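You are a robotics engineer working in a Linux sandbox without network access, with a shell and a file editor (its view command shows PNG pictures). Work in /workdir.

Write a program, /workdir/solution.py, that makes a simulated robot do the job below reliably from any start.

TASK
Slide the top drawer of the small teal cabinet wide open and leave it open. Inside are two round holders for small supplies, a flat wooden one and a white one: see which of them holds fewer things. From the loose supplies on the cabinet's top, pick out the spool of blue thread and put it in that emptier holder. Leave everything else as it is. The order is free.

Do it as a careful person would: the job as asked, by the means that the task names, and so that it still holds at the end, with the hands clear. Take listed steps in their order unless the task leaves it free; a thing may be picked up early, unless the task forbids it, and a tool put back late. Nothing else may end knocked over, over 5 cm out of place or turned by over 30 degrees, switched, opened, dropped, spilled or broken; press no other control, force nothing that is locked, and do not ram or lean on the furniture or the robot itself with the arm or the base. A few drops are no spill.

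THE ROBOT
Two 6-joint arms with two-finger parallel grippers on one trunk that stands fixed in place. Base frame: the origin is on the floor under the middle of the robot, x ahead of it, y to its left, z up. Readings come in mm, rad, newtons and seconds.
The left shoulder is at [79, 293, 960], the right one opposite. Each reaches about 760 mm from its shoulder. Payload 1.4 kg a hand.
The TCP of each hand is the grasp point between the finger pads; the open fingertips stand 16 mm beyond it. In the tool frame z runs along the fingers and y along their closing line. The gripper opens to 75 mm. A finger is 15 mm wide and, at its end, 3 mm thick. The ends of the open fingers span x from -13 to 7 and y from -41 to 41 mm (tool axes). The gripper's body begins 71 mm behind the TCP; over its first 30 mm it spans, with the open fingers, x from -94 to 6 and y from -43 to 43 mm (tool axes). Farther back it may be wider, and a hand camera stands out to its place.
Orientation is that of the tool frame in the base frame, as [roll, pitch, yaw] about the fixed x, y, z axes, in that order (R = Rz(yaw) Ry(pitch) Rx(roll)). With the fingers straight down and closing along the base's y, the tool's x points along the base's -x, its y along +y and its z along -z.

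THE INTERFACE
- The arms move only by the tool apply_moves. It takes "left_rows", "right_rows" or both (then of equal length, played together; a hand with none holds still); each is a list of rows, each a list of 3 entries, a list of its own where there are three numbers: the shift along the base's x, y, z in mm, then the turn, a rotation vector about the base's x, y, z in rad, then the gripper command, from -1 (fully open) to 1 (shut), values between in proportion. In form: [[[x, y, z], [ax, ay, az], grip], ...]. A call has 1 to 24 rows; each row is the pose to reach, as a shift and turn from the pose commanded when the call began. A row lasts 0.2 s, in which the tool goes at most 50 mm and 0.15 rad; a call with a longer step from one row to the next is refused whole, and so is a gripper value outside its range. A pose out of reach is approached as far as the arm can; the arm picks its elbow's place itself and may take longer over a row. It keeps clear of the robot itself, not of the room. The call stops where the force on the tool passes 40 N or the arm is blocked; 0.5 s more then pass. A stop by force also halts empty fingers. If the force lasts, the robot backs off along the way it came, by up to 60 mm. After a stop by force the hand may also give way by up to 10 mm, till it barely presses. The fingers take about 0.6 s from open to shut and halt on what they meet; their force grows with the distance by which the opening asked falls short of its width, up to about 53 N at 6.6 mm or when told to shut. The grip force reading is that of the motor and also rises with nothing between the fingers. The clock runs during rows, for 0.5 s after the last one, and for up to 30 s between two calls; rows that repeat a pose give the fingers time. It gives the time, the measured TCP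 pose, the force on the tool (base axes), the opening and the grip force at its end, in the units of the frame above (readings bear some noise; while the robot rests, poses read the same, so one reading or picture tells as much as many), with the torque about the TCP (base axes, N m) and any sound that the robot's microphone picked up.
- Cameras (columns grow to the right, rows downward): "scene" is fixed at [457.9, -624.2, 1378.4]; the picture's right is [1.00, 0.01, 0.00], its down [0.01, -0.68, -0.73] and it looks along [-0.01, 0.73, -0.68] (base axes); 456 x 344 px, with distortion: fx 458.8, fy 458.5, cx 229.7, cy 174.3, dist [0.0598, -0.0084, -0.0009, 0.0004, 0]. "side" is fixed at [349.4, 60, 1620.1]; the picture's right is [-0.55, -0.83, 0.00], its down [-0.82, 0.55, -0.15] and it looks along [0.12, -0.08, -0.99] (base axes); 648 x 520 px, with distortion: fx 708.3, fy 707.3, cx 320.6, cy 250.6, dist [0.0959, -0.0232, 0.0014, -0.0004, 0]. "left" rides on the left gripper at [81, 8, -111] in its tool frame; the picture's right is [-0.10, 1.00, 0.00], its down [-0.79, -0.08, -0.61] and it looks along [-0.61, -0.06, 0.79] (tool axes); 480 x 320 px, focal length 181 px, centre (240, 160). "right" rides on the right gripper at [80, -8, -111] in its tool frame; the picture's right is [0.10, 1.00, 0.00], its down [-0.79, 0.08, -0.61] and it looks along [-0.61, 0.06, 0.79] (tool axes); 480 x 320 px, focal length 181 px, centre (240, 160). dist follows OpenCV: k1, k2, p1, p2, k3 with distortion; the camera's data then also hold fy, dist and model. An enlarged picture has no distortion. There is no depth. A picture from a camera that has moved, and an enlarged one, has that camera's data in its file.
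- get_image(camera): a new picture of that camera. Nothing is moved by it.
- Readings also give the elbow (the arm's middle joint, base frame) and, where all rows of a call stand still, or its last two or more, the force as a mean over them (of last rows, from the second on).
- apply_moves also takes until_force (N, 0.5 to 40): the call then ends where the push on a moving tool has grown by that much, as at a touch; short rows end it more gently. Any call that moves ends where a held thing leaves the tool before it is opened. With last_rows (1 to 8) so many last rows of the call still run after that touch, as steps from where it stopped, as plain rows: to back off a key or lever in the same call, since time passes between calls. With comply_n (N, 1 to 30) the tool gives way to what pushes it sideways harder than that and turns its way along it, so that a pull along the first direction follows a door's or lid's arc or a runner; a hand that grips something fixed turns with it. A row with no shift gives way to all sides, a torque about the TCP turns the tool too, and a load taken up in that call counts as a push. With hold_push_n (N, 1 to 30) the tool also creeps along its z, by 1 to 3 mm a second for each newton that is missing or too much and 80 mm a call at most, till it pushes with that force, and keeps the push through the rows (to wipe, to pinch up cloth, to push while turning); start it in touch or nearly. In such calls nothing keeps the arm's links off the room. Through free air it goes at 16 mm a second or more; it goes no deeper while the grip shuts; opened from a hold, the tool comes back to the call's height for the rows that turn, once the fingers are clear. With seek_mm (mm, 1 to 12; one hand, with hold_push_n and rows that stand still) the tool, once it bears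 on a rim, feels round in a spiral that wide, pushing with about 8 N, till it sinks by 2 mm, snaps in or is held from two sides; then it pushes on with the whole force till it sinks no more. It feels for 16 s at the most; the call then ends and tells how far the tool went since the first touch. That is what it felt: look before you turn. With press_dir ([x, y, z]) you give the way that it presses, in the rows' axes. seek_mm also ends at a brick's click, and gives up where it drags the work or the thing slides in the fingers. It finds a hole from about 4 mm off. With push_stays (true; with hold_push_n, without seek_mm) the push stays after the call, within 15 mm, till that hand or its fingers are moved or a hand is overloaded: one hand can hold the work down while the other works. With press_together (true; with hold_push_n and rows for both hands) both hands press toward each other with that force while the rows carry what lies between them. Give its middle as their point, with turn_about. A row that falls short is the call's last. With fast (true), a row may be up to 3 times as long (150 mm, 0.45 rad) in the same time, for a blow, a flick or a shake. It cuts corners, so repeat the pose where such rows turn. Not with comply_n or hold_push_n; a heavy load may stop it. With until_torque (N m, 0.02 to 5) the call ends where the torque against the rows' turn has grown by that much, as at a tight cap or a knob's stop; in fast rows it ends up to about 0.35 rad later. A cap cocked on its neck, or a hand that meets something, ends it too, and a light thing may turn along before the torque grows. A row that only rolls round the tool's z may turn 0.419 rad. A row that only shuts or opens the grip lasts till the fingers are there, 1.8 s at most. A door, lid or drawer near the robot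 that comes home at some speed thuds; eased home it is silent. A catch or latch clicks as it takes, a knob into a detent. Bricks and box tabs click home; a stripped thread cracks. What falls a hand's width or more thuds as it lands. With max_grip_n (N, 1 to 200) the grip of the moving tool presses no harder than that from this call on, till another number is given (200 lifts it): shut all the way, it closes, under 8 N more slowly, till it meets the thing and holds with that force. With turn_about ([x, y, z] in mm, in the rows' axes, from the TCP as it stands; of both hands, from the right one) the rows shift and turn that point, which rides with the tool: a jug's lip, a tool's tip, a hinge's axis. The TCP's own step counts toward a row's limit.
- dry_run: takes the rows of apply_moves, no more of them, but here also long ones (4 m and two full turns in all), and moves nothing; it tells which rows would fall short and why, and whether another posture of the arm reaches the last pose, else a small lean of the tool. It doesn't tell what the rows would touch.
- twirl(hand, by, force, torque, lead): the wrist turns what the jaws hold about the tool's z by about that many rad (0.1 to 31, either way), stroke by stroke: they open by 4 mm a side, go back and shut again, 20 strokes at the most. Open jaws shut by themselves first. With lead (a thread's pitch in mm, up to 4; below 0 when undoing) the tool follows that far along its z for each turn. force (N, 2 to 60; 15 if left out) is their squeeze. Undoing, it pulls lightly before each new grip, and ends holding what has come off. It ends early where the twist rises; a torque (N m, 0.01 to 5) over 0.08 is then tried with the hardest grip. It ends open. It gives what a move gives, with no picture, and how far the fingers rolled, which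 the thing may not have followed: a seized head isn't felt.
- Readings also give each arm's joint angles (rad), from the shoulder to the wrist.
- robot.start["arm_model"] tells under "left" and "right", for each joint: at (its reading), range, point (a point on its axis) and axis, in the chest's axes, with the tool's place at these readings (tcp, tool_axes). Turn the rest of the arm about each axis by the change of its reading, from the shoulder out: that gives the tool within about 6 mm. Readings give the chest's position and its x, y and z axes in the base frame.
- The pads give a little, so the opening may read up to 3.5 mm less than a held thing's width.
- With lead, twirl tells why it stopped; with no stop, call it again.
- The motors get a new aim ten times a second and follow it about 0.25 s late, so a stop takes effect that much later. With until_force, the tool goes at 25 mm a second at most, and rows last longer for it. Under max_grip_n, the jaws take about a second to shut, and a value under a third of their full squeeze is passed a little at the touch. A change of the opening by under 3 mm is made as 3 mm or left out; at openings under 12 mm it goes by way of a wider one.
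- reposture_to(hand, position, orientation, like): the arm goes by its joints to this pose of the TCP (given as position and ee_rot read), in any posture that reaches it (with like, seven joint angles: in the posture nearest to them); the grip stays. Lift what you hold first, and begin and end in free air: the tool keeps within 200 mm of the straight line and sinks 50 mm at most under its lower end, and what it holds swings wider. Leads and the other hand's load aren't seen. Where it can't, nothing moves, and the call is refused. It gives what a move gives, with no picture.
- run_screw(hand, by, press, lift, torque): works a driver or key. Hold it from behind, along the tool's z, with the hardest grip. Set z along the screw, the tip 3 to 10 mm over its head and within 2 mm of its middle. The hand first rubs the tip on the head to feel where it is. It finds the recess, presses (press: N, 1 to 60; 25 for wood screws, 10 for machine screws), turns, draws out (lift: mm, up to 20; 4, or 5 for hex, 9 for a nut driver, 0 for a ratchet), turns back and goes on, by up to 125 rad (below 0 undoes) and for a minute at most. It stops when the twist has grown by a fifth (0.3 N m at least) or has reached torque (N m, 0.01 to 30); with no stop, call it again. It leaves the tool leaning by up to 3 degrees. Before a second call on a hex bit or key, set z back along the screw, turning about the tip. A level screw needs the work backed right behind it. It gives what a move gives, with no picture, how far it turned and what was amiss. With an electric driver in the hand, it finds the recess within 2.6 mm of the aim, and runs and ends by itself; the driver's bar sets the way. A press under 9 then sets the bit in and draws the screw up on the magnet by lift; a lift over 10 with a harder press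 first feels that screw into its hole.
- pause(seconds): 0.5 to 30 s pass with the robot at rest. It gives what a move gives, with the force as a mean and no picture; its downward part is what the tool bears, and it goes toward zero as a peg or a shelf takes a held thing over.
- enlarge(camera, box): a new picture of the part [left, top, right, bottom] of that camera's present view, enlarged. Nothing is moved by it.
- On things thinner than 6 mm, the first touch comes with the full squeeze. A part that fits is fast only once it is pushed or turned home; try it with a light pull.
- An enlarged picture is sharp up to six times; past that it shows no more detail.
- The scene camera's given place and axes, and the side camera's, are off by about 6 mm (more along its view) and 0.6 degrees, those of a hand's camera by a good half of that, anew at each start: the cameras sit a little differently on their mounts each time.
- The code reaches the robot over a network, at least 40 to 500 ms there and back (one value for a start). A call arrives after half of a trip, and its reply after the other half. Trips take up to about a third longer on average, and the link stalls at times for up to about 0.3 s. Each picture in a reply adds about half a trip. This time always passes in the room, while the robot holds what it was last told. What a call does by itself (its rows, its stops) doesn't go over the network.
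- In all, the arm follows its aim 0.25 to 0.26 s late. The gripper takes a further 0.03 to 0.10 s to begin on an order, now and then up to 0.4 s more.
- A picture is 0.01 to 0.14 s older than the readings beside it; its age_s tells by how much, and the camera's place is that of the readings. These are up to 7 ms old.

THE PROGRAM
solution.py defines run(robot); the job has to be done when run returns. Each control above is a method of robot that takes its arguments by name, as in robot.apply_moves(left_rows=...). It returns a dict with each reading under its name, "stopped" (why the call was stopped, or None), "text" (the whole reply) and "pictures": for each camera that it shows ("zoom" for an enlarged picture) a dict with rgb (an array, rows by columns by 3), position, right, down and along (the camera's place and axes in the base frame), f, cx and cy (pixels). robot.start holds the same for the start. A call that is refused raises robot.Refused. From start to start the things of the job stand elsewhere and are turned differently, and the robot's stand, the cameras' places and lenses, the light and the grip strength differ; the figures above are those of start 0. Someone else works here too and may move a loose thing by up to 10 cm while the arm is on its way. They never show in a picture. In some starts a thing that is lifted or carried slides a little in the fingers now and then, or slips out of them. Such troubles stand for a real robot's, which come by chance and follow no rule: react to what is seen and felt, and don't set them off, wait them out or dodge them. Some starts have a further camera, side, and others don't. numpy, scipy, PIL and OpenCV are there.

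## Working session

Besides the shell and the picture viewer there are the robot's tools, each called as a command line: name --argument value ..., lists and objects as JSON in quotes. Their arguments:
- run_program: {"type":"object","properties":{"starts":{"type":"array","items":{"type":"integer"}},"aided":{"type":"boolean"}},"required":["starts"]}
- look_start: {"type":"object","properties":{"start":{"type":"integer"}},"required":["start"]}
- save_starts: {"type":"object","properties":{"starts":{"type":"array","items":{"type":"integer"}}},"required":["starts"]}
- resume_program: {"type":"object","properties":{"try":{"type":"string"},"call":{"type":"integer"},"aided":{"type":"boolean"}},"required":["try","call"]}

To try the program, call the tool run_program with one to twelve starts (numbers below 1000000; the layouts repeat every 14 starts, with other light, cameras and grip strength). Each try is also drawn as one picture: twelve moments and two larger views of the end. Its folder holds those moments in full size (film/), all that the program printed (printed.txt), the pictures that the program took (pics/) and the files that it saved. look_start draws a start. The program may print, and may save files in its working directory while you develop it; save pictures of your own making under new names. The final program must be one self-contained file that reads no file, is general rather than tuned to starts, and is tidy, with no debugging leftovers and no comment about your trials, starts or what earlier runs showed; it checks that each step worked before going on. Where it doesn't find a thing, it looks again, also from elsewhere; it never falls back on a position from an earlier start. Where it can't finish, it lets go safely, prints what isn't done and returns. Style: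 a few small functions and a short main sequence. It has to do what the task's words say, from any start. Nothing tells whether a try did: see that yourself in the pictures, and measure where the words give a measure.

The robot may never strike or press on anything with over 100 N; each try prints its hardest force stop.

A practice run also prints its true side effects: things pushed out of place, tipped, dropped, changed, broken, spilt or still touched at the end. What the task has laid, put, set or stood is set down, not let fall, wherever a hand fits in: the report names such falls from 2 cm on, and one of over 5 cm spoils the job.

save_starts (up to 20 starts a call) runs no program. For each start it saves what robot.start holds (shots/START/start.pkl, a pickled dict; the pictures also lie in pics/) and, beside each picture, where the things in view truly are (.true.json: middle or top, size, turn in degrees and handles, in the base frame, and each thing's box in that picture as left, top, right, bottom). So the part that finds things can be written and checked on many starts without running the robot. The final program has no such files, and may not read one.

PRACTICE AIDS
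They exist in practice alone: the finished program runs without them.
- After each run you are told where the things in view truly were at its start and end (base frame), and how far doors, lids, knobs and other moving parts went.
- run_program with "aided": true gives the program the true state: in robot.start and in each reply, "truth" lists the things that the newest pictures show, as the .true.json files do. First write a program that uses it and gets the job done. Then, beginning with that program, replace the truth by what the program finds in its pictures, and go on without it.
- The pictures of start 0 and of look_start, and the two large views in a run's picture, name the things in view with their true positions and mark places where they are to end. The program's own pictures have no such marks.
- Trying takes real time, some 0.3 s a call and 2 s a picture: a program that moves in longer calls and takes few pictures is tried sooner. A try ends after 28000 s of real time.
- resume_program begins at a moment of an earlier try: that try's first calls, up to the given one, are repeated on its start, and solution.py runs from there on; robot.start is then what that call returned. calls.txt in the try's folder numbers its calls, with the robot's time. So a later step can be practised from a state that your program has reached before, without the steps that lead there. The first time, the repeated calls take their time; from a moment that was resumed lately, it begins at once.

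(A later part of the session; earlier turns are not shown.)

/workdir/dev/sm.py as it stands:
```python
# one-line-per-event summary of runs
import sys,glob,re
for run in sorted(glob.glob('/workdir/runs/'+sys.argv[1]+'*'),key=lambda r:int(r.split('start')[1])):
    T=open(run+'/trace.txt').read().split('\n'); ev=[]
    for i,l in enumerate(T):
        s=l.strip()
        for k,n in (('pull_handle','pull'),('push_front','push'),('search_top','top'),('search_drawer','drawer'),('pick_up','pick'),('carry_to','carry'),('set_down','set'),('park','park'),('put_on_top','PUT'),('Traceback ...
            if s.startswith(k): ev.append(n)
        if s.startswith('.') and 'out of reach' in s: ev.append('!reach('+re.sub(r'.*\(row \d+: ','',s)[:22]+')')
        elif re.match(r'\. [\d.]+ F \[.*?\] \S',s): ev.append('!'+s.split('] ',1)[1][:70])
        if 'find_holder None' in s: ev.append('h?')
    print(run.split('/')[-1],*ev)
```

run_program --starts '[60,62,66,67,74,76,80,81]'

```text
start 60: the program ran to its end; ended at 108 s after 74 calls; force stops 0; side effects: none; picture: runs/022_start60/film.png
truly, at the start (base frame, mm): top stationery cabinet drawer middle [728.0, 10.0, 537.0], slid to 0.0 (shut 0.0, open 315.0); thread spool middle [647.0, 91.0, 641.0], turned 158.0 degrees; embossing folder lid middle [462.0, -325.0, 810.0], turned to -0.0 degrees (shut 0.0, open 78.0); press bed middle [466.0, -325.0, 804.0], slid to 0.0 (shut 0.0, open 165.0); cream note paper middle [305.0, -350.0, 760.0], its own corners [[251.0, -280.0, 760.0], [251.0, -420.0, 760.0], [359.0, -420.0, 760.0], [359.0, -280.0, 760.0]], 100% lying open; steel roller middle [550.0, -325.0, 829.0], turned to 0.0 degrees (shut 0.0, open 360.0); crank embossing press middle [550.0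, -325.0, 822.0], turned -90.0 degrees; press crank middle [550.0, -427.0, 891.0], turned to 0.0 degrees (shut 0.0, open 360.0)
truly, at the end (base frame, mm): top stationery cabinet drawer middle [422.0, 10.0, 537.0], slid to 305.8 (shut 0.0, open 315.0); thread spool middle [386.0, -32.0, 545.0], turned 155.0 degrees; button dish middle [385.0, -35.0, 526.0], turned -90.0 degrees; cream note paper middle [305.0, -350.0, 760.0], its own corners [[251.0, -280.0, 760.0], [251.0, -420.0, 760.0], [359.0, -420.0, 760.0], [359.0, -280.0, 760.0]], 100% lying open; embossing folder lid middle [462.0, -325.0, 810.0], turned to -0.0 degrees (shut 0.0, open 78.0); press bed middle [466.0, -325.0, 804.0], slid to 0.0 (shut 0.0, open 165.0); steel roller middle [550.0, -325.0, 829.0], turned to 0.0 degrees (shut 0.0, open 360.0); crank embossing press middle [550.0, -325.0, 822.0], turned -90.0 degrees
truly, parts that move: top stationery cabinet drawer slides from 0 (shut) to 315 (open) mm: 0 at the start, 0 to 305.8 on the way, 305.8 at the end; embossing folder lid turns from 0 (shut) to 78 (open) degrees: -0 at the start, -0 to -0 on the way, -0 at the end; press bed slides from 0 (shut) to 165 (open) mm: 0 at the start, 0 to 0 on the way, 0 at the end; steel roller turns from 0 (shut) to 360 (open) degrees: 0 at the start, 0 to 0 on the way, 0 at the end; press crank turns from 0 (shut) to 360 (open) degrees: 0 at the start, 0 to 0 on the way, 0 at the end; second stationery cabinet drawer slides from 0 (shut) to 315 (open) mm: 0 at the start, 0 to 0 on the way, 0 at the end; third stationery cabinet drawer slides from 0 (shut) to 315 (open) mm: 0 at the start, 0 to 0 on the way, 0 at the end; fourth stationery cabinet drawer slides from 0 (shut) to 315 (open) mm: 0 at the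 start, 0 to 0 on the way, 0 at the end
The wooden holder has 3 things, the white one 0.
Done: the drawer is open by 313 mm and the spool is in the white holder.

start 62: the program ran to its end; ended at 113 s after 85 calls; force stops 0; side effects: none; picture: runs/022_start62/film.png
truly, at the start (base frame, mm): top stationery cabinet drawer middle [728.0, 10.0, 537.0], slid to 0.0 (shut 0.0, open 315.0); thread spool middle [665.0, -52.0, 641.0], turned -42.0 degrees; embossing folder lid middle [462.0, -325.0, 810.0], turned to -0.0 degrees (shut 0.0, open 78.0); press bed middle [466.0, -325.0, 804.0], slid to 0.0 (shut 0.0, open 165.0); cream note paper middle [305.0, -350.0, 760.0], its own corners [[251.0, -280.0, 760.0], [251.0, -420.0, 760.0], [359.0, -420.0, 760.0], [359.0, -280.0, 760.0]], 100% lying open; steel roller middle [550.0, -325.0, 829.0], turned to 0.0 degrees (shut 0.0, open 360.0); crank embossing press middle [550.0, -325.0, 822.0], turned -90.0 degrees; press crank middle [550.0, -427.0, 891.0], turned to 0.0 degrees (shut 0.0, open 360.0)
truly, at the end (base frame, mm): top stationery cabinet drawer middle [423.0, 10.0, 537.0], slid to 304.6 (shut 0.0, open 315.0); thread spool middle [387.0, -30.0, 545.0], turned -61.0 degrees; button dish middle [386.0, -35.0, 526.0], turned -90.0 degrees; cream note paper middle [305.0, -350.0, 760.0], its own corners [[251.0, -280.0, 760.0], [251.0, -420.0, 760.0], [359.0, -420.0, 760.0], [359.0, -280.0, 760.0]], 100% lying open; embossing folder lid middle [462.0, -325.0, 810.0], turned to -0.0 degrees (shut 0.0, open 78.0); press bed middle [466.0, -325.0, 804.0], slid to 0.0 (shut 0.0, open 165.0); steel roller middle [550.0, -325.0, 829.0], turned to 0.0 degrees (shut 0.0, open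 360.0); press crank middle [550.0, -427.0, 891.0], turned to 0.0 degrees (shut 0.0, open 360.0); crank embossing press middle [550.0, -325.0, 822.0], turned -90.0 degrees
truly, parts that move: top stationery cabinet drawer slides from 0 (shut) to 315 (open) mm: 0 at the start, 0 to 304.6 on the way, 304.6 at the end; embossing folder lid turns from 0 (shut) to 78 (open) degrees: -0 at the start, -0 to -0 on the way, -0 at the end; press bed slides from 0 (shut) to 165 (open) mm: 0 at the start, 0 to 0 on the way, 0 at the end; steel roller turns from 0 (shut) to 360 (open) degrees: 0 at the start, 0 to 0 on the way, 0 at the end; press crank turns from 0 (shut) to 360 (open) degrees: 0 at the start, 0 to 0 on the way, 0 at the end; second stationery cabinet drawer slides from 0 (shut) to 315 (open) mm: 0 at the start, 0 to 0 on the way, 0 at the end; third stationery cabinet drawer slides from 0 (shut) to 315 (open) mm: 0 at the start, 0 to 0 on the way, 0 at the end; fourth stationery cabinet drawer slides from 0 (shut) to 315 (open) mm: 0 at the start, 0 to 0 on the way, 0 at the end
The wooden holder has 3 things, the white one 0.
Done: the drawer is open by 311 mm and the spool is in the white holder.

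start 66: the program ran to its end; ended at 115 s after 95 calls; force stops 0; side effects: none; picture: runs/022_start66/film.png
truly, at the start (base frame, mm): top stationery cabinet drawer middle [678.0, 10.0, 537.0], slid to 0.0 (shut 0.0, open 315.0); thread spool middle [671.0, 23.0, 641.0], turned -27.0 degrees; embossing folder lid middle [412.0, -325.0, 810.0], turned to -0.0 degrees (shut 0.0, open 78.0); press bed middle [416.0, -325.0, 804.0], slid to 0.0 (shut 0.0, open 165.0); steel roller middle [500.0, -325.0, 829.0], turned to 0.0 degrees (shut 0.0, open 360.0); crank embossing press middle [500.0, -325.0, 822.0], turned -90.0 degrees; cream note paper middle [255.0, -350.0, 760.0], its own corners [[201.0, -280.0, 760.0], [201.0, -420.0, 760.0], [309.0, -420.0, 760.0], [309.0, -280.0, 760.0]], 100% lying open; press crank middle [500.0, -427.0, 891.0], turned to 0.0 degrees (shut 0.0, open 360.0); eraser middle [620.0, -15.0, 626.0], turned -90.0 degrees; pink washi tape roll middle [710.0, 85.0, 627.0], turned -90.0 degrees; glue stick middle [700.0, -25.0, 668.0], turned -90.0 degrees
truly, at the end (base frame, mm): top stationery cabinet drawer middle [374.0, 10.0, 537.0], slid to 304.1 (shut 0.0, open 315.0); thread spool middle [333.0, -27.0, 545.0], turned -12.0 degrees; button dish middle [337.0, -35.0, 526.0], turned -90.0 degrees; embossing folder lid middle [412.0, -325.0, 810.0], turned to -0.0 degrees (shut 0.0, open 78.0); press bed middle [416.0, -325.0, 804.0], slid to 0.0 (shut 0.0, open 165.0); cream note paper middle [255.0, -350.0, 760.0], its own corners [[201.0, -280.0, 760.0], [201.0, -420.0, 760.0], [309.0, -420.0, 760.0], [309.0, -280.0, 760.0]], 100% lying open; steel roller middle [500.0, -325.0, 829.0], turned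 to 0.0 degrees (shut 0.0, open 360.0); press crank middle [500.0, -427.0, 891.0], turned to 0.0 degrees (shut 0.0, open 360.0); crank embossing press middle [500.0, -325.0, 822.0], turned -90.0 degrees; punch lever middle [585.0, -580.0, 833.0], turned to -0.0 degrees (shut 0.0, open 15.0); punch catch drawer middle [549.0, -580.0, 767.0], slid to 0.0 (shut 0.0, open 100.0)
truly, parts that move: top stationery cabinet drawer slides from 0 (shut) to 315 (open) mm: 0 at the start, 0 to 304.1 on the way, 304.1 at the end; embossing folder lid turns from 0 (shut) to 78 (open) degrees: -0 at the start, -0 to -0 on the way, -0 at the end; press bed slides from 0 (shut) to 165 (open) mm: 0 at the start, 0 to 0 on the way, 0 at the end; steel roller turns from 0 (shut) to 360 (open) degrees: 0 at the start, 0 to 0 on the way, 0 at the end; press crank turns from 0 (shut) to 360 (open) degrees: 0 at the start, 0 to 0 on the way, 0 at the end; punch lever turns from 0 (shut) to 15 (open) degrees: -0 at the start, -0 to -0 on the way, -0 at the end; punch catch drawer slides from 0 (shut) to 100 (open) mm: 0 at the start, 0 to 0 on the way, 0 at the end; second stationery cabinet drawer slides from 0 (shut) to 315 (open) mm: 0 at the start, 0 to 0 on the way, 0 at the end
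The wooden holder has 3 things, the white one 0.
Done: the drawer is open by 311 mm and the spool is in the white holder.

start 67: the program ran to its end; ended at 163 s after 127 calls; force stops 0; side effects: none; picture: runs/022_start67/film.png
truly, at the start (base frame, mm): top stationery cabinet drawer middle [728.0, -40.0, 537.0], slid to 0.0 (shut 0.0, open 315.0); thread spool middle [652.0, 75.0, 641.0], turned 152.0 degrees; embossing folder lid middle [462.0, -375.0, 810.0], turned to -0.0 degrees (shut 0.0, open 78.0); press bed middle [466.0, -375.0, 804.0], slid to 0.0 (shut 0.0, open 165.0); steel roller middle [550.0, -375.0, 829.0], turned to 0.0 degrees (shut 0.0, open 360.0); cream note paper middle [305.0, -400.0, 760.0], its own corners [[251.0, -330.0, 760.0], [251.0, -470.0, 760.0], [359.0, -470.0, 760.0], [359.0, -330.0, 760.0]], 100% lying open; crank embossing press middle [550.0, -375.0, 822.0], turned -90.0 degrees; press crank middle [550.0, -477.0, 891.0], turned to 0.0 degrees (shut 0.0, open 360.0); eraser middle [670.0, -57.0, 626.0], turned -90.0 degrees
truly, at the end (base frame, mm): top stationery cabinet drawer middle [426.0, -40.0, 537.0], slid to 301.9 (shut 0.0, open 315.0); thread spool middle [423.0, -85.0, 545.0], turned 140.0 degrees; button dish middle [425.0, -89.0, 526.0], turned -91.0 degrees; cream note paper middle [305.0, -400.0, 760.0], its own corners [[251.0, -330.0, 760.0], [251.0, -470.0, 760.0], [359.0, -470.0, 760.0], [359.0, -330.0, 760.0]], 100% lying open; embossing folder lid middle [462.0, -375.0, 810.0], turned to -0.0 degrees (shut 0.0, open 78.0); press bed middle [466.0, -375.0, 804.0], slid to 0.0 (shut 0.0, open 165.0); steel roller middle [550.0, -375.0, 829.0], turned to 0.0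 degrees (shut 0.0, open 360.0); crank embossing press middle [550.0, -375.0, 822.0], turned -90.0 degrees; press crank middle [550.0, -477.0, 891.0], turned to 0.0 degrees (shut 0.0, open 360.0)
truly, parts that move: top stationery cabinet drawer slides from 0 (shut) to 315 (open) mm: 0 at the start, 0 to 301.9 on the way, 301.9 at the end; embossing folder lid turns from 0 (shut) to 78 (open) degrees: -0 at the start, -0 to -0 on the way, -0 at the end; press bed slides from 0 (shut) to 165 (open) mm: 0 at the start, 0 to 0 on the way, 0 at the end; steel roller turns from 0 (shut) to 360 (open) degrees: 0 at the start, 0 to 0 on the way, 0 at the end; press crank turns from 0 (shut) to 360 (open) degrees: 0 at the start, 0 to 0 on the way, 0 at the end; second stationery cabinet drawer slides from 0 (shut) to 315 (open) mm: 0 at the start, 0 to 0 on the way, 0 at the end; third stationery cabinet drawer slides from 0 (shut) to 315 (open) mm: 0 at the start, 0 to 0 on the way, 0 at the end; fourth stationery cabinet drawer slides from 0 (shut) to 315 (open) mm: 0 at the start, 0 to 0 on the way, 0 at the end
The wooden holder has 3 things, the white one 0.
Done: the drawer is open by 307 mm and the spool is in the white holder.

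start 74: the program ran to its end; ended at 120 s after 74 calls; force stops 0; side effects: none; picture: runs/022_start74/film.png
truly, at the start (base frame, mm): top stationery cabinet drawer middle [728.0, 10.0, 537.0], slid to 0.0 (shut 0.0, open 315.0); thread spool middle [647.0, 91.0, 641.0], turned 158.0 degrees; embossing folder lid middle [462.0, -325.0, 810.0], turned to -0.0 degrees (shut 0.0, open 78.0); press bed middle [466.0, -325.0, 804.0], slid to 0.0 (shut 0.0, open 165.0); cream note paper middle [305.0, -350.0, 760.0], its own corners [[251.0, -280.0, 760.0], [251.0, -420.0, 760.0], [359.0, -420.0, 760.0], [359.0, -280.0, 760.0]], 100% lying open; steel roller middle [550.0, -325.0, 829.0], turned to 0.0 degrees (shut 0.0, open 360.0); crank embossing press middle [550.0, -325.0, 822.0], turned -90.0 degrees; press crank middle [550.0, -427.0, 891.0], turned to 0.0 degrees (shut 0.0, open 360.0)
truly, at the end (base frame, mm): top stationery cabinet drawer middle [422.0, 10.0, 537.0], slid to 306.1 (shut 0.0, open 315.0); thread spool middle [379.0, -34.0, 545.0], turned 141.0 degrees; button dish middle [385.0, -35.0, 526.0], turned -90.0 degrees; cream note paper middle [305.0, -350.0, 760.0], its own corners [[251.0, -280.0, 760.0], [251.0, -420.0, 760.0], [359.0, -420.0, 760.0], [359.0, -280.0, 760.0]], 100% lying open; embossing folder lid middle [462.0, -325.0, 810.0], turned to -0.0 degrees (shut 0.0, open 78.0); press bed middle [466.0, -325.0, 804.0], slid to 0.0 (shut 0.0, open 165.0); steel roller middle [550.0, -325.0, 829.0], turned to 0.0 degrees (shut 0.0, open 360.0); crank embossing press middle [550.0, -325.0, 822.0], turned -90.0 degrees
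truly, parts that move: top stationery cabinet drawer slides from 0 (shut) to 315 (open) mm: 0 at the start, 0 to 306.1 on the way, 306.1 at the end; embossing folder lid turns from 0 (shut) to 78 (open) degrees: -0 at the start, -0 to -0 on the way, -0 at the end; press bed slides from 0 (shut) to 165 (open) mm: 0 at the start, 0 to 0 on the way, 0 at the end; steel roller turns from 0 (shut) to 360 (open) degrees: 0 at the start, 0 to 0 on the way, 0 at the end; press crank turns from 0 (shut) to 360 (open) degrees: 0 at the start, 0 to 0 on the way, 0 at the end; second stationery cabinet drawer slides from 0 (shut) to 315 (open) mm: 0 at the start, 0 to 0 on the way, 0 at the end; third stationery cabinet drawer slides from 0 (shut) to 315 (open) mm: 0 at the start, 0 to 0 on the way, 0 at the end; fourth stationery cabinet drawer slides from 0 (shut) to 315 (open) mm: 0 at the start, 0 to 0 on the way, 0 at the end
The wooden holder has 3 things, the white one 0.
Done: the drawer is open by 318 mm and the spool is in the white holder.

start 76: the program ran to its end; ended at 141 s after 85 calls; force stops 0; side effects: none; picture: runs/022_start76/film.png
truly, at the start (base frame, mm): top stationery cabinet drawer middle [728.0, 10.0, 537.0], slid to 0.0 (shut 0.0, open 315.0); thread spool middle [665.0, -52.0, 641.0], turned -42.0 degrees; embossing folder lid middle [462.0, -325.0, 810.0], turned to -0.0 degrees (shut 0.0, open 78.0); press bed middle [466.0, -325.0, 804.0], slid to 0.0 (shut 0.0, open 165.0); steel roller middle [550.0, -325.0, 829.0], turned to 0.0 degrees (shut 0.0, open 360.0); cream note paper middle [305.0, -350.0, 760.0], its own corners [[251.0, -280.0, 760.0], [251.0, -420.0, 760.0], [359.0, -420.0, 760.0], [359.0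, -280.0, 760.0]], 100% lying open; crank embossing press middle [550.0, -325.0, 822.0], turned -90.0 degrees; press crank middle [550.0, -427.0, 891.0], turned to 0.0 degrees (shut 0.0, open 360.0)
truly, at the end (base frame, mm): top stationery cabinet drawer middle [422.0, 10.0, 537.0], slid to 306.0 (shut 0.0, open 315.0); thread spool middle [379.0, -34.0, 545.0], turned -55.0 degrees; button dish middle [385.0, -35.0, 526.0], turned -90.0 degrees; cream note paper middle [305.0, -350.0, 760.0], its own corners [[251.0, -280.0, 760.0], [251.0, -420.0, 760.0], [359.0, -420.0, 760.0], [359.0, -280.0, 760.0]], 100% lying open; embossing folder lid middle [462.0, -325.0, 810.0], turned to -0.0 degrees (shut 0.0, open 78.0); press bed middle [466.0, -325.0, 804.0], slid to 0.0 (shut 0.0, open 165.0); steel roller middle [550.0, -325.0, 829.0], turned to 0.0 degrees (shut 0.0, open 360.0); press crank middle [550.0, -427.0, 891.0], turned to 0.0 degrees (shut 0.0, open 360.0); crank embossing press middle [550.0, -325.0, 822.0], turned -90.0 degrees
truly, parts that move: top stationery cabinet drawer slides from 0 (shut) to 315 (open) mm: 0 at the start, 0 to 306 on the way, 306 at the end; embossing folder lid turns from 0 (shut) to 78 (open) degrees: -0 at the start, -0 to -0 on the way, -0 at the end; press bed slides from 0 (shut) to 165 (open) mm: 0 at the start, 0 to 0 on the way, 0 at the end; steel roller turns from 0 (shut) to 360 (open) degrees: 0 at the start, 0 to 0 on the way, 0 at the end; press crank turns from 0 (shut) to 360 (open) degrees: 0 at the start, 0 to 0 on the way, 0 at the end; second stationery cabinet drawer slides from 0 (shut) to 315 (open) mm: 0 at the start, 0 to 0 on the way, 0 at the end; third stationery cabinet drawer slides from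 0 (shut) to 315 (open) mm: 0 at the start, 0 to 0 on the way, 0 at the end; fourth stationery cabinet drawer slides from 0 (shut) to 315 (open) mm: 0 at the start, 0 to 0 on the way, 0 at the end
The wooden holder has 3 things, the white one 0.
Done: the drawer is open by 313 mm and the spool is in the white holder.

start 80: the program ran to its end; ended at 111 s after 86 calls; force stops 0; side effects: none; picture: runs/022_start80/film.png
truly, at the start (base frame, mm): top stationery cabinet drawer middle [678.0, 10.0, 537.0], slid to 0.0 (shut 0.0, open 315.0); thread spool middle [671.0, 23.0, 641.0], turned -27.0 degrees; embossing folder lid middle [412.0, -325.0, 810.0], turned to -0.0 degrees (shut 0.0, open 78.0); press bed middle [416.0, -325.0, 804.0], slid to 0.0 (shut 0.0, open 165.0); steel roller middle [500.0, -325.0, 829.0], turned to 0.0 degrees (shut 0.0, open 360.0); crank embossing press middle [500.0, -325.0, 822.0], turned -90.0 degrees; cream note paper middle [255.0, -350.0, 760.0], its own corners [[201.0, -280.0, 760.0], [201.0, -420.0, 760.0], [309.0, -420.0, 760.0], [309.0, -280.0, 760.0]], 100% lying open; press crank middle [500.0, -427.0, 891.0], turned to 0.0 degrees (shut 0.0, open 360.0); eraser middle [620.0, -15.0, 626.0], turned -90.0 degrees; glue stick middle [700.0, -25.0, 668.0], turned -90.0 degrees; pink washi tape roll middle [710.0, 85.0, 627.0], turned -90.0 degrees
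truly, at the end (base frame, mm): top stationery cabinet drawer middle [371.0, 10.0, 537.0], slid to 306.4 (shut 0.0, open 315.0); thread spool middle [331.0, -30.0, 545.0], turned -14.0 degrees; button dish middle [335.0, -35.0, 526.0], turned -90.0 degrees; embossing folder lid middle [412.0, -325.0, 810.0], turned to -0.0 degrees (shut 0.0, open 78.0); press bed middle [416.0, -325.0, 804.0], slid to 0.0 (shut 0.0, open 165.0); cream note paper middle [255.0, -350.0, 760.0], its own corners [[201.0, -280.0, 760.0], [201.0, -420.0, 760.0], [309.0, -420.0, 760.0], [309.0, -280.0, 760.0]], 100% lying open; steel roller middle [500.0, -325.0, 829.0], turned to 0.0 degrees (shut 0.0, open 360.0); press crank middle [500.0, -427.0, 891.0], turned to 0.0 degrees (shut 0.0, open 360.0); crank embossing press middle [500.0, -325.0, 822.0], turned -90.0 degrees; punch lever middle [585.0, -580.0, 833.0], turned to -0.0 degrees (shut 0.0, open 15.0); punch catch drawer middle [549.0, -580.0, 767.0], slid to 0.0 (shut 0.0, open 100.0)
truly, parts that move: top stationery cabinet drawer slides from 0 (shut) to 315 (open) mm: 0 at the start, 0 to 306.4 on the way, 306.4 at the end; embossing folder lid turns from 0 (shut) to 78 (open) degrees: -0 at the start, -0 to -0 on the way, -0 at the end; press bed slides from 0 (shut) to 165 (open) mm: 0 at the start, 0 to 0 on the way, 0 at the end; steel roller turns from 0 (shut) to 360 (open) degrees: 0 at the start, 0 to 0 on the way, 0 at the end; press crank turns from 0 (shut) to 360 (open) degrees: 0 at the start, 0 to 0 on the way, 0 at the end; second stationery cabinet drawer slides from 0 (shut) to 315 (open) mm: 0 at the start, 0 to 0 on the way, 0 at the end; third stationery cabinet drawer slides from 0 (shut) to 315 (open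) mm: 0 at the start, 0 to 0 on the way, 0 at the end; fourth stationery cabinet drawer slides from 0 (shut) to 315 (open) mm: 0 at the start, 0 to 0 on the way, 0 at the end
The wooden holder has 3 things, the white one 0.
Done: the drawer is open by 308 mm and the spool is in the white holder.

start 81: the program ran to its end; ended at 310 s after 179 calls; force stops 1, the hardest at 44 N; side effects: none; picture: runs/022_start81/film.png
truly, at the start (base frame, mm): top stationery cabinet drawer middle [728.0, -40.0, 537.0], slid to 0.0 (shut 0.0, open 315.0); thread spool middle [652.0, 75.0, 641.0], turned 152.0 degrees; embossing folder lid middle [462.0, -375.0, 810.0], turned to -0.0 degrees (shut 0.0, open 78.0); press bed middle [466.0, -375.0, 804.0], slid to 0.0 (shut 0.0, open 165.0); cream note paper middle [305.0, -400.0, 760.0], its own corners [[251.0, -330.0, 760.0], [251.0, -470.0, 760.0], [359.0, -470.0, 760.0], [359.0, -330.0, 760.0]], 100% lying open; crank embossing press middle [550.0, -375.0, 822.0], turned -90.0 degrees; press crank middle [550.0, -477.0, 891.0], turned to 0.0 degrees (shut 0.0, open 360.0)
truly, at the end (base frame, mm): top stationery cabinet drawer middle [426.0, -40.0, 537.0], slid to 301.9 (shut 0.0, open 315.0); thread spool middle [426.0, -82.0, 545.0], turned 123.0 degrees; button dish middle [425.0, -89.0, 526.0], turned -91.0 degrees; cream note paper middle [305.0, -400.0, 760.0], its own corners [[251.0, -330.0, 760.0], [251.0, -470.0, 760.0], [359.0, -470.0, 760.0], [359.0, -330.0, 760.0]], 100% lying open; embossing folder lid middle [462.0, -375.0, 810.0], turned to -0.0 degrees (shut 0.0, open 78.0); press bed middle [466.0, -375.0, 804.0], slid to 0.0 (shut 0.0, open 165.0); steel roller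 middle [550.0, -375.0, 829.0], turned to 0.0 degrees (shut 0.0, open 360.0); crank embossing press middle [550.0, -375.0, 822.0], turned -90.0 degrees; press crank middle [550.0, -477.0, 891.0], turned to 0.0 degrees (shut 0.0, open 360.0)
truly, parts that move: top stationery cabinet drawer slides from 0 (shut) to 315 (open) mm: 0 at the start, 0 to 301.9 on the way, 301.9 at the end; embossing folder lid turns from 0 (shut) to 78 (open) degrees: -0 at the start, -0 to -0 on the way, -0 at the end; press bed slides from 0 (shut) to 165 (open) mm: 0 at the start, 0 to 0 on the way, 0 at the end; press crank turns from 0 (shut) to 360 (open) degrees: 0 at the start, 0 to 0 on the way, 0 at the end; second stationery cabinet drawer slides from 0 (shut) to 315 (open) mm: 0 at the start, 0 to 0 on the way, 0 at the end; third stationery cabinet drawer slides from 0 (shut) to 315 (open) mm: 0 at the start, 0 to 0 on the way, 0 at the end; fourth stationery cabinet drawer slides from 0 (shut) to 315 (open) mm: 0 at the start, 0 to 0 on the way, 0 at the end; fifth stationery cabinet drawer slides from 0 (shut) to 315 (open) mm: 0 at the start, 0 to 0 on the way, 0 at the end
The wooden holder has 3 things, the white one 0.
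Done: the drawer is open by 312 mm and the spool is in the white holder.
```

```bash
cd /workdir; cat dev/mode.json; python3 dev/sm.py 022 | tail -60; grep -B14 -A10 stopped runs/022_start81/trace.txt | head -100
```

```text
[]
022_start60 park pull push top pick carry h? set park
022_start62 park pull !reach(the arm can't take tha) push top park top pick carry set park
022_start66 park pull push top pick carry h? set top park
022_start67 park pull push top park top pick top pick carry PUT set top pick carry set park !reach(the arm can't take tha)
022_start74 park pull push top pick carry h? set park
022_start76 park pull push top park top pick carry set park
022_start80 park pull push top pick carry h? set top park
022_start81 park pull !stopped in row 3 (right hand): the force on the tool passed its limit  pull push top park top pick carry PUT set top pick carry PUT set top pick carry PUT set top pick carry set park !reach(the arm can't take tha)
   =>  True at <[-15.7 -19.2 570.7] z[ 41.  14. -90.]> open 38.1
   move right <[-11.7 -16.2 577.1] z[ 42.  15. -90.]> 60 
     . 22.8 F [0.9, 0.2, -2.1]  
   =>  True at <[-14.9 -18.6 571.9] z[ 41.  14. -90.]> open 38.1
   move right <[-11.7 -16.2 577.1] z[ 42.  15. -90.]> 60 
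     . 24.2 F [-1.5, -0.5, -1.7]  
   =>  True at <[-12.9 -17.3 575.2] z[ 41.  14. -90.]> open 38.1
   move right <[ -1.3 -12.4 554.7] z[ 42.  15. -90.]> 60 
     . 25.9 F [-8.9, -4.0, 12.2]  
   =>  True at <[  3.9  -8.  583.3] z[ 41.  14. -90.]> open 38.1
   move right <[ -1.3 -12.4 554.7] z[ 42.  15. -90.]> 60 
     . 27.7 F [-15.2, -5.2, 26.4]  
   =>  True at <[  3.4  -7.5 579.4] z[ 41.  11. -90.]> open 38.5
   move right <[ -1.3 -12.4 554.7] z[ 42.  15. -90.]> 60 
     . 29.2 F [0.8, 0.9, 2.6] stopped in row 3 (right hand): the force on the tool passed its limit at 44 N (the readings are from after the stop); the commanded pose is now the measured one 
   =>  False at <[ -4.  -15.4 579.3] z[ 38.   7. -92.]> open 38.1
     . 31.0 F [-0.4, 1.5, 1.6]  
   => set_fingers None at <[  2.3  -9.1 582.1] z[ 40.  10. -91.]> open 34.0
   move right <[ 10.3  -9.1 662.1] z[ 40.  10. -91.]> {'speed': 60}
     . 33.5 F [4.1, 4.1, -3.1]  
   =>  True at <[  9.2  -8.5 651. ] z[ 41.  11. -91.]> open 34.0
 move right <[-110.  -15.  760.] z[ 17.  -0. -98.]> 150 
   . 35.9 F [3.1, 1.5, -1.1]  
 =>  True at <[-105.9  -14.9  765.4] z[ 17.  -0. -98.]> open 74.4
   => fit_views fit 0.89 slide 0 
```

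```bash
cd /workdir; cat dev/p1.py
```

```text
"""Open the teal cabinet's top drawer and put the spool of blue thread into the emptier holder.

Lengths are in mm. Poses are 4x4 matrices in the cabinet's frame: the origin is on the floor
under the handle of the shut top drawer, x points into the cabinet, y to the left and z up.
"""
import itertools
from collections import namedtuple

import cv2
import numpy as np
from scipy.optimize import least_squares
from scipy.spatial.transform import Rotation

# The cabinet as boxes [low corner, high corner], with the drawer shut.
BODY = np.array([[40., -140, 0], [440, 140, 620]])
PANEL = np.array([[40., -114, 494], [53, 114, 594]])
HANDLE = np.array([[-6., -60, 546], [40, 60, 558]])
TRAY = np.array([[53., -100, 515], [400, 100, 580]])
FURNITURE = np.array([[[-400., 190, 0], [440, 400, 920]], [[-400, -400, 0], [440, -190, 920]]])  # may stand beside it
OPEN, WIDE_OPEN = 305, 280  # how far the drawer is drawn, and the least that will do
TOP, FLOOR, RIM = BODY[1, 2], TRAY[0, 2], 539
SEAT = {'white': 523, 'wooden': 541}  # the height at which a thing rests in each holder
THREAD, FLANGE = (12.5, 15.6), (14, 21.5)  # the spool's radii and half lengths

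# The hand in the tool frame; a finger's y counts outward from its pad.
FINGER_BACK = np.array([[8.2, 0.6, 15.4], [7.2, 6.9, -14.2], [8.2, 21, -50.3], [7, 22, -62]])
FINGER_PAD = np.array([[-5.3, 0, 14.2], [-23.1, 0, -8.6], [-42.6, 0, -39.5], [-90, 0, -62]])
PALM = np.array([[-94., -43, -240], [6, 43, -71]])
CAMERA = np.array([[70., -20, -133], [100, 20, -103]])
CAMERA_ROD = np.array([[6., -12, -126], [70, 12, -112]])
WRIST = np.array([-44., 0, -166])

# The left arm: its shoulder in the base frame, and its links from the upright axis to the wrist.
SHOULDER = np.array([60., 300, 960])
SHOULDER_LINK, STRETCHED_ARM, WRIST_LINK = 20, 516, 74

# Where the fingers may take the spool: how far above its middle, and how far short of it.
STANDING_GRIPS, LYING_GRIPS = [(7, 0), (13, 0), (10, 6), (15, 6), (17, 10)], [(6, 0)]

# Places to look from: the tool's position, tilt and roll.
OVERVIEW = ((-100, 40, 840), 22, 60)
TOP_VIEWS = [((10, 10, 790), 35, 85), OVERVIEW, ((-100, -50, 780), 40, 0)]
DRAWER_VIEWS = [((-110, 15, 760), 10, 90), ((-30, 35, 700), 20, 90), ((-190, 35, 690), 5, 90)]

X, Y, Z = np.eye(3)
Spool = namedtuple('Spool', 'centre axis')
Fit = namedtuple('Fit', 'match common_move slide')
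Holder = namedtuple('Holder', 'kind centre radius')
inv, norm = np.linalg.inv, np.linalg.norm


class Unfinished(Exception):
    """A step of the job could not be done."""


# ---------------------------------------------------------------- geometry

def unit(vectors):
    return vectors / norm(vectors, axis=-1, keepdims=True)


def turn(vector):
    return Rotation.from_rotvec(vector).as_matrix()


def pose(position, rotation=np.eye(3)):
    T = np.eye(4)
    T[:3, :3], T[:3, 3] = rotation, position
    return T


def apply(T, points):
    return np.asarray(points, float) @ T[:3, :3].T + T[:3, 3]


def nudged(T, delta):
    """The pose shifted by delta[:3] and turned in its place by delta[3:]."""
    return pose(T[:3, 3] + delta[:3], turn(delta[3:]) @ T[:3, :3])


def difference(start, goal):
    spin = Rotation.from_matrix(goal[:3, :3] @ start[:3, :3].T).as_rotvec()
    return np.r_[goal[:3, 3] - start[:3, 3], spin]


def tool(position, azimuth, tilt, roll=0):
    """A tool pose whose fingers lean from straight down toward the azimuth (degrees)."""
    angles = [azimuth, 180 - tilt, roll]
    return pose(position, Rotation.from_euler('ZYZ', angles, degrees=True).as_matrix())


def corners(box):
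    return np.array(list(itertools.product(*box.T)))


def box_gaps(points, boxes):
    """How far each point lies outside the nearest of the boxes; negative inside."""
    points = points[..., None, :]
    return np.maximum(boxes[:, 0] - points, points - boxes[:, 1]).max(-1).min(-1, initial=np.inf)


def cylinder(spool, radius, start, end):
    """Points round both ends of a cylinder on the spool's axis."""
    across = np.linalg.svd(spool.axis[None])[2][1:]
    angles = np.linspace(0, 2 * np.pi, 24, endpoint=False)
    ring = spool.centre + radius * np.c_[np.cos(angles), np.sin(angles)] @ across
    return np.vstack([ring + start * spool.axis, ring + end * spool.axis])


def hand_parts(opening):
    """The corner points of the hand's convex parts in the tool frame."""
    edges = np.stack([FINGER_BACK, FINGER_BACK * [1, 0, 1], FINGER_PAD], 1) + Y * opening / 2
    pieces = [edges[k:k + 2].reshape(-1, 3) * [1, side, 1] for k in range(3) for side in (1, -1)]
    return pieces + [corners(PALM), corners(CAMERA), corners(CAMERA_ROD)]


def meeting_point(starts, rays):
    """The point nearest to several lines."""
    across = np.eye(3) - np.einsum('ni,nj->nij', rays, rays)
    return np.linalg.lstsq(across.sum(0), np.einsum('nij,nj->i', across, starts), rcond=None)[0]


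# ---------------------------------------------------------------- pictures

def grown(mask, pixels):
    """The mask grown by so many pixels, or shrunk if the number is negative."""
    disc = cv2.getStructuringElement(cv2.MORPH_ELLIPSE, (2 * abs(int(pixels)) + 1,) * 2)
    return (cv2.dilate if pixels > 0 else cv2.erode)(mask.astype(np.uint8), disc) > 0


def blobs(mask, least):
    """The connected parts of a mask that have more than so many pixels, largest first."""
    _, labels, stats, _ = cv2.connectedComponentsWithStats(mask.astype(np.uint8))
    areas = stats[1:, cv2.CC_STAT_AREA]
    return [labels == k + 1 for k in np.argsort(-areas) if areas[k] > least]


def middle(mask):
    return np.argwhere(mask).mean(0)[::-1]


def sample(image, pixels):
    """The image's values at a two-dimensional array of pixels; zero outside it."""
    return cv2.remap(image.astype(np.float32), pixels.astype(np.float32), None, cv2.INTER_LINEAR)


def white_balance(rgb):
    colours, gains = rgb[::3, ::3].reshape(-1, 3).astype(float), np.ones(3)
    for limit in (0.3, 0.2, 0.12):
        tinted = colours * gains
        grey = colours[(np.ptp(tinted, axis=1) < limit * tinted.max(1)) & (colours.max(1) < 245)]
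        if len(grey):
            gains = grey.mean() / grey.mean(0)
    return gains


class View:
    """A picture freed of distortion and colour cast. Its camera sits at anchor @ mount."""

    def __init__(self, picture, gains=None):
        rgb, self.f = np.ascontiguousarray(picture['rgb']), picture['f']
        self.centre = np.array([picture['cx'], picture['cy']]) - 0.5
        self.gains = white_balance(rgb) if gains is None else gains
        self.hidden = np.zeros(rgb.shape[:2], bool)
        if 'dist' in picture:
            ideal = np.array([[self.f, 0, self.centre[0]], [0, self.f, self.centre[1]], Z])
            lens = ideal + np.diag([0, picture['fy'] - self.f, 0])
            rgb, inside = (cv2.undistort(image, lens, np.array(picture['dist'], float), None, ideal)
                           for image in (rgb, np.ones(rgb.shape[:2], np.uint8)))
            self.hidden = grown(inside == 0, 4)
        self.rgb = cv2.GaussianBlur((rgb * self.gains).astype(np.float32), (0, 0), 0.7)
        axes = np.array([picture['right'], picture['down'], picture['along']]).T
        self.anchor = pose(picture['position'], Rotation.from_matrix(axes).as_matrix())
        self.mount = np.eye(4)
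        self.doubt = np.repeat([6, 0.011], 3)

    @property
    def camera(self):
        return self.anchor @ self.mount

    @property
    def eye(self):
        return self.camera[:3, 3]

    def rays(self, pixels, camera=None):
        flat = (np.asarray(pixels, float) - self.centre) / self.f
        own = unit(np.concatenate([flat, np.ones_like(flat[..., :1])], -1))
        return own @ (self.camera if camera is None else camera)[:3, :3].T

    def pixels(self, points):
        seen = apply(inv(self.camera), points)
        return self.centre + self.f * seen[..., :2] / np.maximum(seen[..., 2:], 5)

    def on_level(self, pixel, height):
        ray = self.rays(pixel)
        return self.eye + ray * (height - self.eye[2]) / ray[2]

    def cover(self, points):
        """The pixels that the convex hull of the points covers."""
        hull = cv2.convexHull(np.round(self.pixels(points) * 16).astype(np.int32))
        return cv2.fillConvexPoly(np.zeros(self.hidden.shape, np.uint8), hull, 1, shift=4) > 0


def teal(rgb):
    r, g, b = np.moveaxis(rgb, -1, 0)
    return g - r - 1.5 * np.maximum(0, b - 1.1 * g) - np.maximum(0, r - b) > 0.15 * (g + 15)


def blueness(rgb):
    return (rgb[..., 2] - rgb[..., :2].max(-1)) / (rgb[..., 2] + 15)


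def pale(rgb):
    return np.ptp(rgb, axis=-1) < 0.22 * rgb.max(-1)


def wooden(rgb):
    r, g, b = np.moveaxis(rgb, -1, 0)
    return np.minimum(r, g) - b > 0.15 * (r + 15)


def mount_shift(view, opening):
    """How far a hand's camera sits from its given place, told by the edges of the fingers."""
    line = np.vstack([FINGER_PAD[2::-1], FINGER_BACK[:3]]) + Y * opening / 2
    edges = np.linspace(line[:-1], line[1:], 10)[1:-1]
    points = apply(view.anchor, np.hstack([edges, edges * [1, -1, 1]]))
    normals = unit(np.gradient(view.pixels(points), axis=0)).reshape(-1, 2) @ [[0, 1], [-1, 0]]
    best = np.zeros(3)
    for step in (1, 0.25):
        shifts = best + step * np.array(list(itertools.product(range(-10, 11), repeat=3)))
        pixels = view.pixels(points.reshape(-1, 3) - (shifts @ view.anchor[:3, :3].T)[:, None])
        one, other = (np.log(sample(view.rgb, pixels + side * normals) + 10) for side in (1, -1))
        contrast = np.sqrt(norm(one - other, axis=-1)).mean(1)
        best = shifts[np.argmax(contrast - 0.0002 * (shifts ** 2).sum(1))]
    return best


# ---------------------------------------------------------------- seeing the cabinet

def teal_outline(view):
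    """Pixels on the outer edges of the teal patches, to a fraction of a pixel."""
    mask = grown(grown(teal(view.rgb) & (view.rgb[..., 0] < 140), -1), 1)
    contours, _ = cv2.findContours(mask.astype(np.uint8), cv2.RETR_EXTERNAL, cv2.CHAIN_APPROX_NONE)
    loops = [contour[:, 0] for contour in contours if cv2.contourArea(contour) > 300]
    unusable = grown(grown(mask, 8), -10) | grown(np.pad(view.hidden, 1, constant_values=1), 4)[1:-1, 1:-1]
    pixels = np.vstack(loops + [np.zeros((1, 2), int)])
    keep = np.flatnonzero(~unusable[pixels[:, 1], pixels[:, 0]])[::3]
    if len(keep) < 10:
        return np.zeros((0, 2))
    along = np.vstack([np.roll(loop, -3, 0) - np.roll(loop, 3, 0) for loop in loops])[keep]
    pixels, normals = pixels[keep], unit(along + 1e-6) @ [[0, 1], [-1, 0]]
    steps = np.arange(-3, 3.01, 0.25)
    profile = sample(view.rgb @ [-1, 0.5, 0.5], pixels[:, None] + steps[:, None] * normals[:, None])
    fall = profile[:, :-8] - profile[:, 8:]
    weight = np.maximum(fall - 0.6 * fall.max(1, keepdims=True), 0) + 1e-9
    return pixels + normals * (weight @ steps[4:-4] / weight.sum(1))[:, None]


def passing_angle(eye, rays, box):
    """The angle by which each ray passes outside the box; negative where it hits."""
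    axis, a, b = np.array(list(itertools.product(range(3), (0, 1), (0, 1)))).T
    i, j = (axis + 1) % 3, (axis + 2) % 3
    facing = np.array([eye < box[0], eye > box[1]])
    on_edge = np.eye(3)[i] * box[a, i][:, None] + np.eye(3)[j] * box[b, j][:, None]
    normals = unit(np.cross(np.eye(3)[axis], on_edge - eye)[facing[a, i] != facing[b, j]])
    normals *= np.sign(normals @ (eye - box.mean(0)))[:, None]
    return (rays @ normals.T).max(1, initial=-1)


def outline_gaps(view, outline, camera, slide):
    """How many pixels each outline point lies outside the cabinet or the drawer's front."""
    eye, rays = camera[:3, 3], view.rays(outline, camera)
    body, panel = (passing_angle(eye, rays, box) for box in (BODY, PANEL - X * slide))
    if slide > 40:
        body = np.where((abs(panel) < abs(body)) | (panel < 0), panel, body)
    return body * view.f


def fit_views(views, slide, freedom=0, play=0):
    """Moves the views, each within its doubt and all together by the freedom, and the drawer by
    the play, till the teal outlines match the cabinet."""
    outlines = [teal_outline(view) for view in views]

    def unpack(x):
        common = nudged(np.eye(4), freedom * np.array([x[0], x[1], 0, 0, 0, x[2] / 250]))
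        own = x[4:].reshape(-1, 6)
        return common, [common @ nudged(v.anchor, d * v.doubt) for v, d in zip(views, own)]

    def gaps(x):
        return np.concatenate([outline_gaps(view, outline, anchor @ view.mount, slide + play * x[3])
                               for view, outline, anchor in zip(views, outlines, unpack(x)[1])])

    def misfit(x, scale):
        gap = gaps(x) / scale
        soft = np.where(gap < 0, gap / np.sqrt(1 + gap ** 2), np.sqrt(np.log1p(gap ** 2)))
        return np.r_[0.6 * scale ** 0.25 * soft, x]

    x = np.zeros(4 + 6 * len(views))
    for scale in (40, 15, 6, 2.5, 1)[0 if freedom else 1:]:
        x = least_squares(misfit, x, args=(scale,), max_nfev=15, ftol=1e-4).x
    matched = abs(gaps(x)) < 1.5
    common, anchors = unpack(x)
    for view, anchor in zip(views, anchors):
        view.anchor = anchor
    return Fit(matched.sum() / max(len(matched), 60), common, slide + play * x[3])


def drawer_slide(view):
    """How far the drawer's teal front stands out of the cabinet."""
    rays = view.rays(teal_outline(view))
    rays = rays[passing_angle(view.eye, rays, BODY) * view.f > 6]
    slides = np.arange(0, 340, 2)
    votes = [np.sum(np.exp(-(passing_angle(view.eye, rays, PANEL - X * slide) * view.f / 3) ** 2))
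             for slide in slides]
    return slides[np.argmax(votes)] if max(votes) > 12 else 0
```

```bash
cd /workdir; cat dev/p2.py
```

```text
# ---------------------------------------------------------------- seeing the things

def whole(spool):
    return cylinder(spool, FLANGE[0], -FLANGE[1], FLANGE[1])


def spool_picture(view, spool):
    """Where the spool's thread and its nearer flange would show."""
    side = np.copysign(1, spool.axis @ (view.eye - spool.centre))
    flange = view.cover(cylinder(spool, FLANGE[0], side * THREAD[1], side * FLANGE[1]))
    thread = view.cover(cylinder(spool, THREAD[0], -THREAD[1], THREAD[1]))
    return thread & ~flange & ~view.hidden, flange & ~view.hidden


def blue_patches(view, least):
    """The blue patches, largest first, each outlined against its own shade of blue."""
    score = blueness(view.rgb) * ~(view.hidden | teal(view.rgb))
    cores = blobs(score > 0.12, least)
    return [grown(core, 3) & (score > 0.58 * np.percentile(score[core], 70)) for core in cores]


def fit_spool(view, guess, axes):
    """The spool near the guess, along one of the axes, that explains a blue patch best, or None."""
    fits = []
    for patch, axis in itertools.product(blue_patches(view, 150)[:2], axes):
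        aim, scale = middle(patch), 1
        for _ in range(4):
            spool = Spool(view.eye + scale * norm(guess - view.eye) * view.rays(aim), axis)
            thread, flange = spool_picture(view, spool)
            if not thread.any():
                break
            aim = aim + middle(patch) - middle(thread)
            scale *= np.sqrt(thread.sum() / patch.sum())
        match = (thread & patch).sum() / (thread | patch).sum()
        if match > 0.6 and pale(view.rgb[flange]).sum() > 0.6 * flange.sum():
            fits.append((match - 0.3 * abs(np.log(scale)), spool))
    return max(fits, key=lambda fit: fit[0])[1] if fits else None


def behind_front(view, slide):
    """The view with what the drawer's front hides of its inside marked as hidden."""
    if view.eye[0] < PANEL[1, 0] - slide:
        view.hidden = view.hidden | view.cover(corners(PANEL - X * slide))
    return view


def level_picture(view, low, high, height, step):
    """The view laid on a level plane: grid points, their colours and which of them are seen."""
    xs, ys = (np.arange(low[k], high[k], step) for k in (0, 1))
    points = np.stack(np.meshgrid(xs, ys, height, indexing='ij'), -1)[:, :, 0]
    pixels = view.pixels(points)
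    return points, sample(view.rgb, pixels), sample(~view.hidden, pixels) > 0.99


def ring_match(image, seen, radius):
    """For each pixel, how much of the circle round it is an edge that is brighter inside."""
    slope = np.stack(np.gradient(cv2.GaussianBlur(image, (0, 0), 1)))
    slope *= grown(seen, -3) / np.sqrt((slope ** 2).sum(0) + 0.07 ** 2)
    offsets = np.mgrid[-radius - 3:radius + 4, -radius - 3:radius + 4] + 1e-6
    distance = norm(offsets, axis=0)
    ring = np.exp(-(distance - radius) ** 2 / 2)
    kernels = -offsets / distance * ring / ring.sum()
    return sum(cv2.filter2D(part, -1, kernel, borderType=cv2.BORDER_CONSTANT)
               for part, kernel in zip(slope, kernels))


def find_holder(view, slide, kind, radii=range(34, 61), least=0.5):
    """The white or the wooden holder in the drawer, or None."""
    points, rgb, seen = level_picture(view, TRAY[0] - X * slide - 10, [BODY[0, 0], TRAY[1, 1] + 10], RIM, 1)
    colour = (pale if kind == 'white' else wooden)(rgb) & seen
    fitting = cv2.blur(1. * colour, (50, 50)) > 0.4 * cv2.blur(1. * seen, (50, 50))
    matches = np.array([ring_match(np.log(rgb[..., 0] + 10), seen, r) * fitting for r in radii])
    size, row, column = np.unravel_index(matches.argmax(), matches.shape)
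    return Holder(kind, points[row, column], radii[size]) if matches.max() > least else None


def things_in(view, holder):
    """Where things lie in the holder, told by colour or fine detail; None if it is hidden."""
    low, high = holder.centre - holder.radius, holder.centre + holder.radius
    points, rgb, seen = level_picture(view, low, high, RIM, 0.5)
    distance = norm(points - holder.centre, axis=-1)
    inside = distance < holder.radius - 4
    if not seen[inside].all():
        return None
    shade = np.log(cv2.GaussianBlur(rgb, (0, 0), 1) + 10)
    tint = shade - shade.mean(-1, keepdims=True)
    coloured = norm(tint - np.median(tint[inside], 0), axis=-1) > 0.17
    detail = np.sqrt(abs(cv2.cornerMinEigenVal(shade.mean(-1), 15))) * (distance < 0.7 * holder.radius)
    things = grown(grown(coloured & inside | (detail > 0.036), -4), 4)
    return [points[thing].mean(0) - holder.centre for thing in blobs(things, 120)
            for _ in range(max(1, round(thing.sum() / 1700)))]


def free_spot(holder, things):
    """The place nearest to the holder's middle that is clear of its things, from that middle."""
    spots = [np.array([x, y, 0]) for x, y in itertools.product(range(-20, 21, 4), repeat=2)]
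    return max((spot for spot in spots if norm(spot) <= holder.radius - 25),
               key=lambda spot: min([35] + [norm(spot - thing) for thing in things]) - 0.1 * norm(spot))


def clutter_boxes(views, spool):
    """Boxes round the other things on the top: places that no view shows as bare teal."""
    covered = []
    for height in range(5, 56, 10):
        bare, other = False, False
        for view in views:
            points, rgb, seen = level_picture(view, BODY[0] + 6, BODY[1] - 5, TOP + height, 3)
            if spool:
                seen &= sample(grown(view.cover(whole(spool)), 3), view.pixels(points)) == 0
            thing = grown(grown(seen & ~teal(rgb), 3), -3)
            bare, other = bare | (seen & ~thing), other | thing
        covered.append(other & ~bare)
    boxes = []
    for mask, height in ((covered[0], 18), (np.all(covered, 0), 100)):
        for thing in blobs(grown(grown(mask, -1), 1), 12):
            foot = points[thing]
            boxes.append([[*foot.min(0)[:2] - 2, TOP], [*foot.max(0)[:2] + 2, TOP + height]])
    return np.reshape(boxes, (-1, 2, 3))
```

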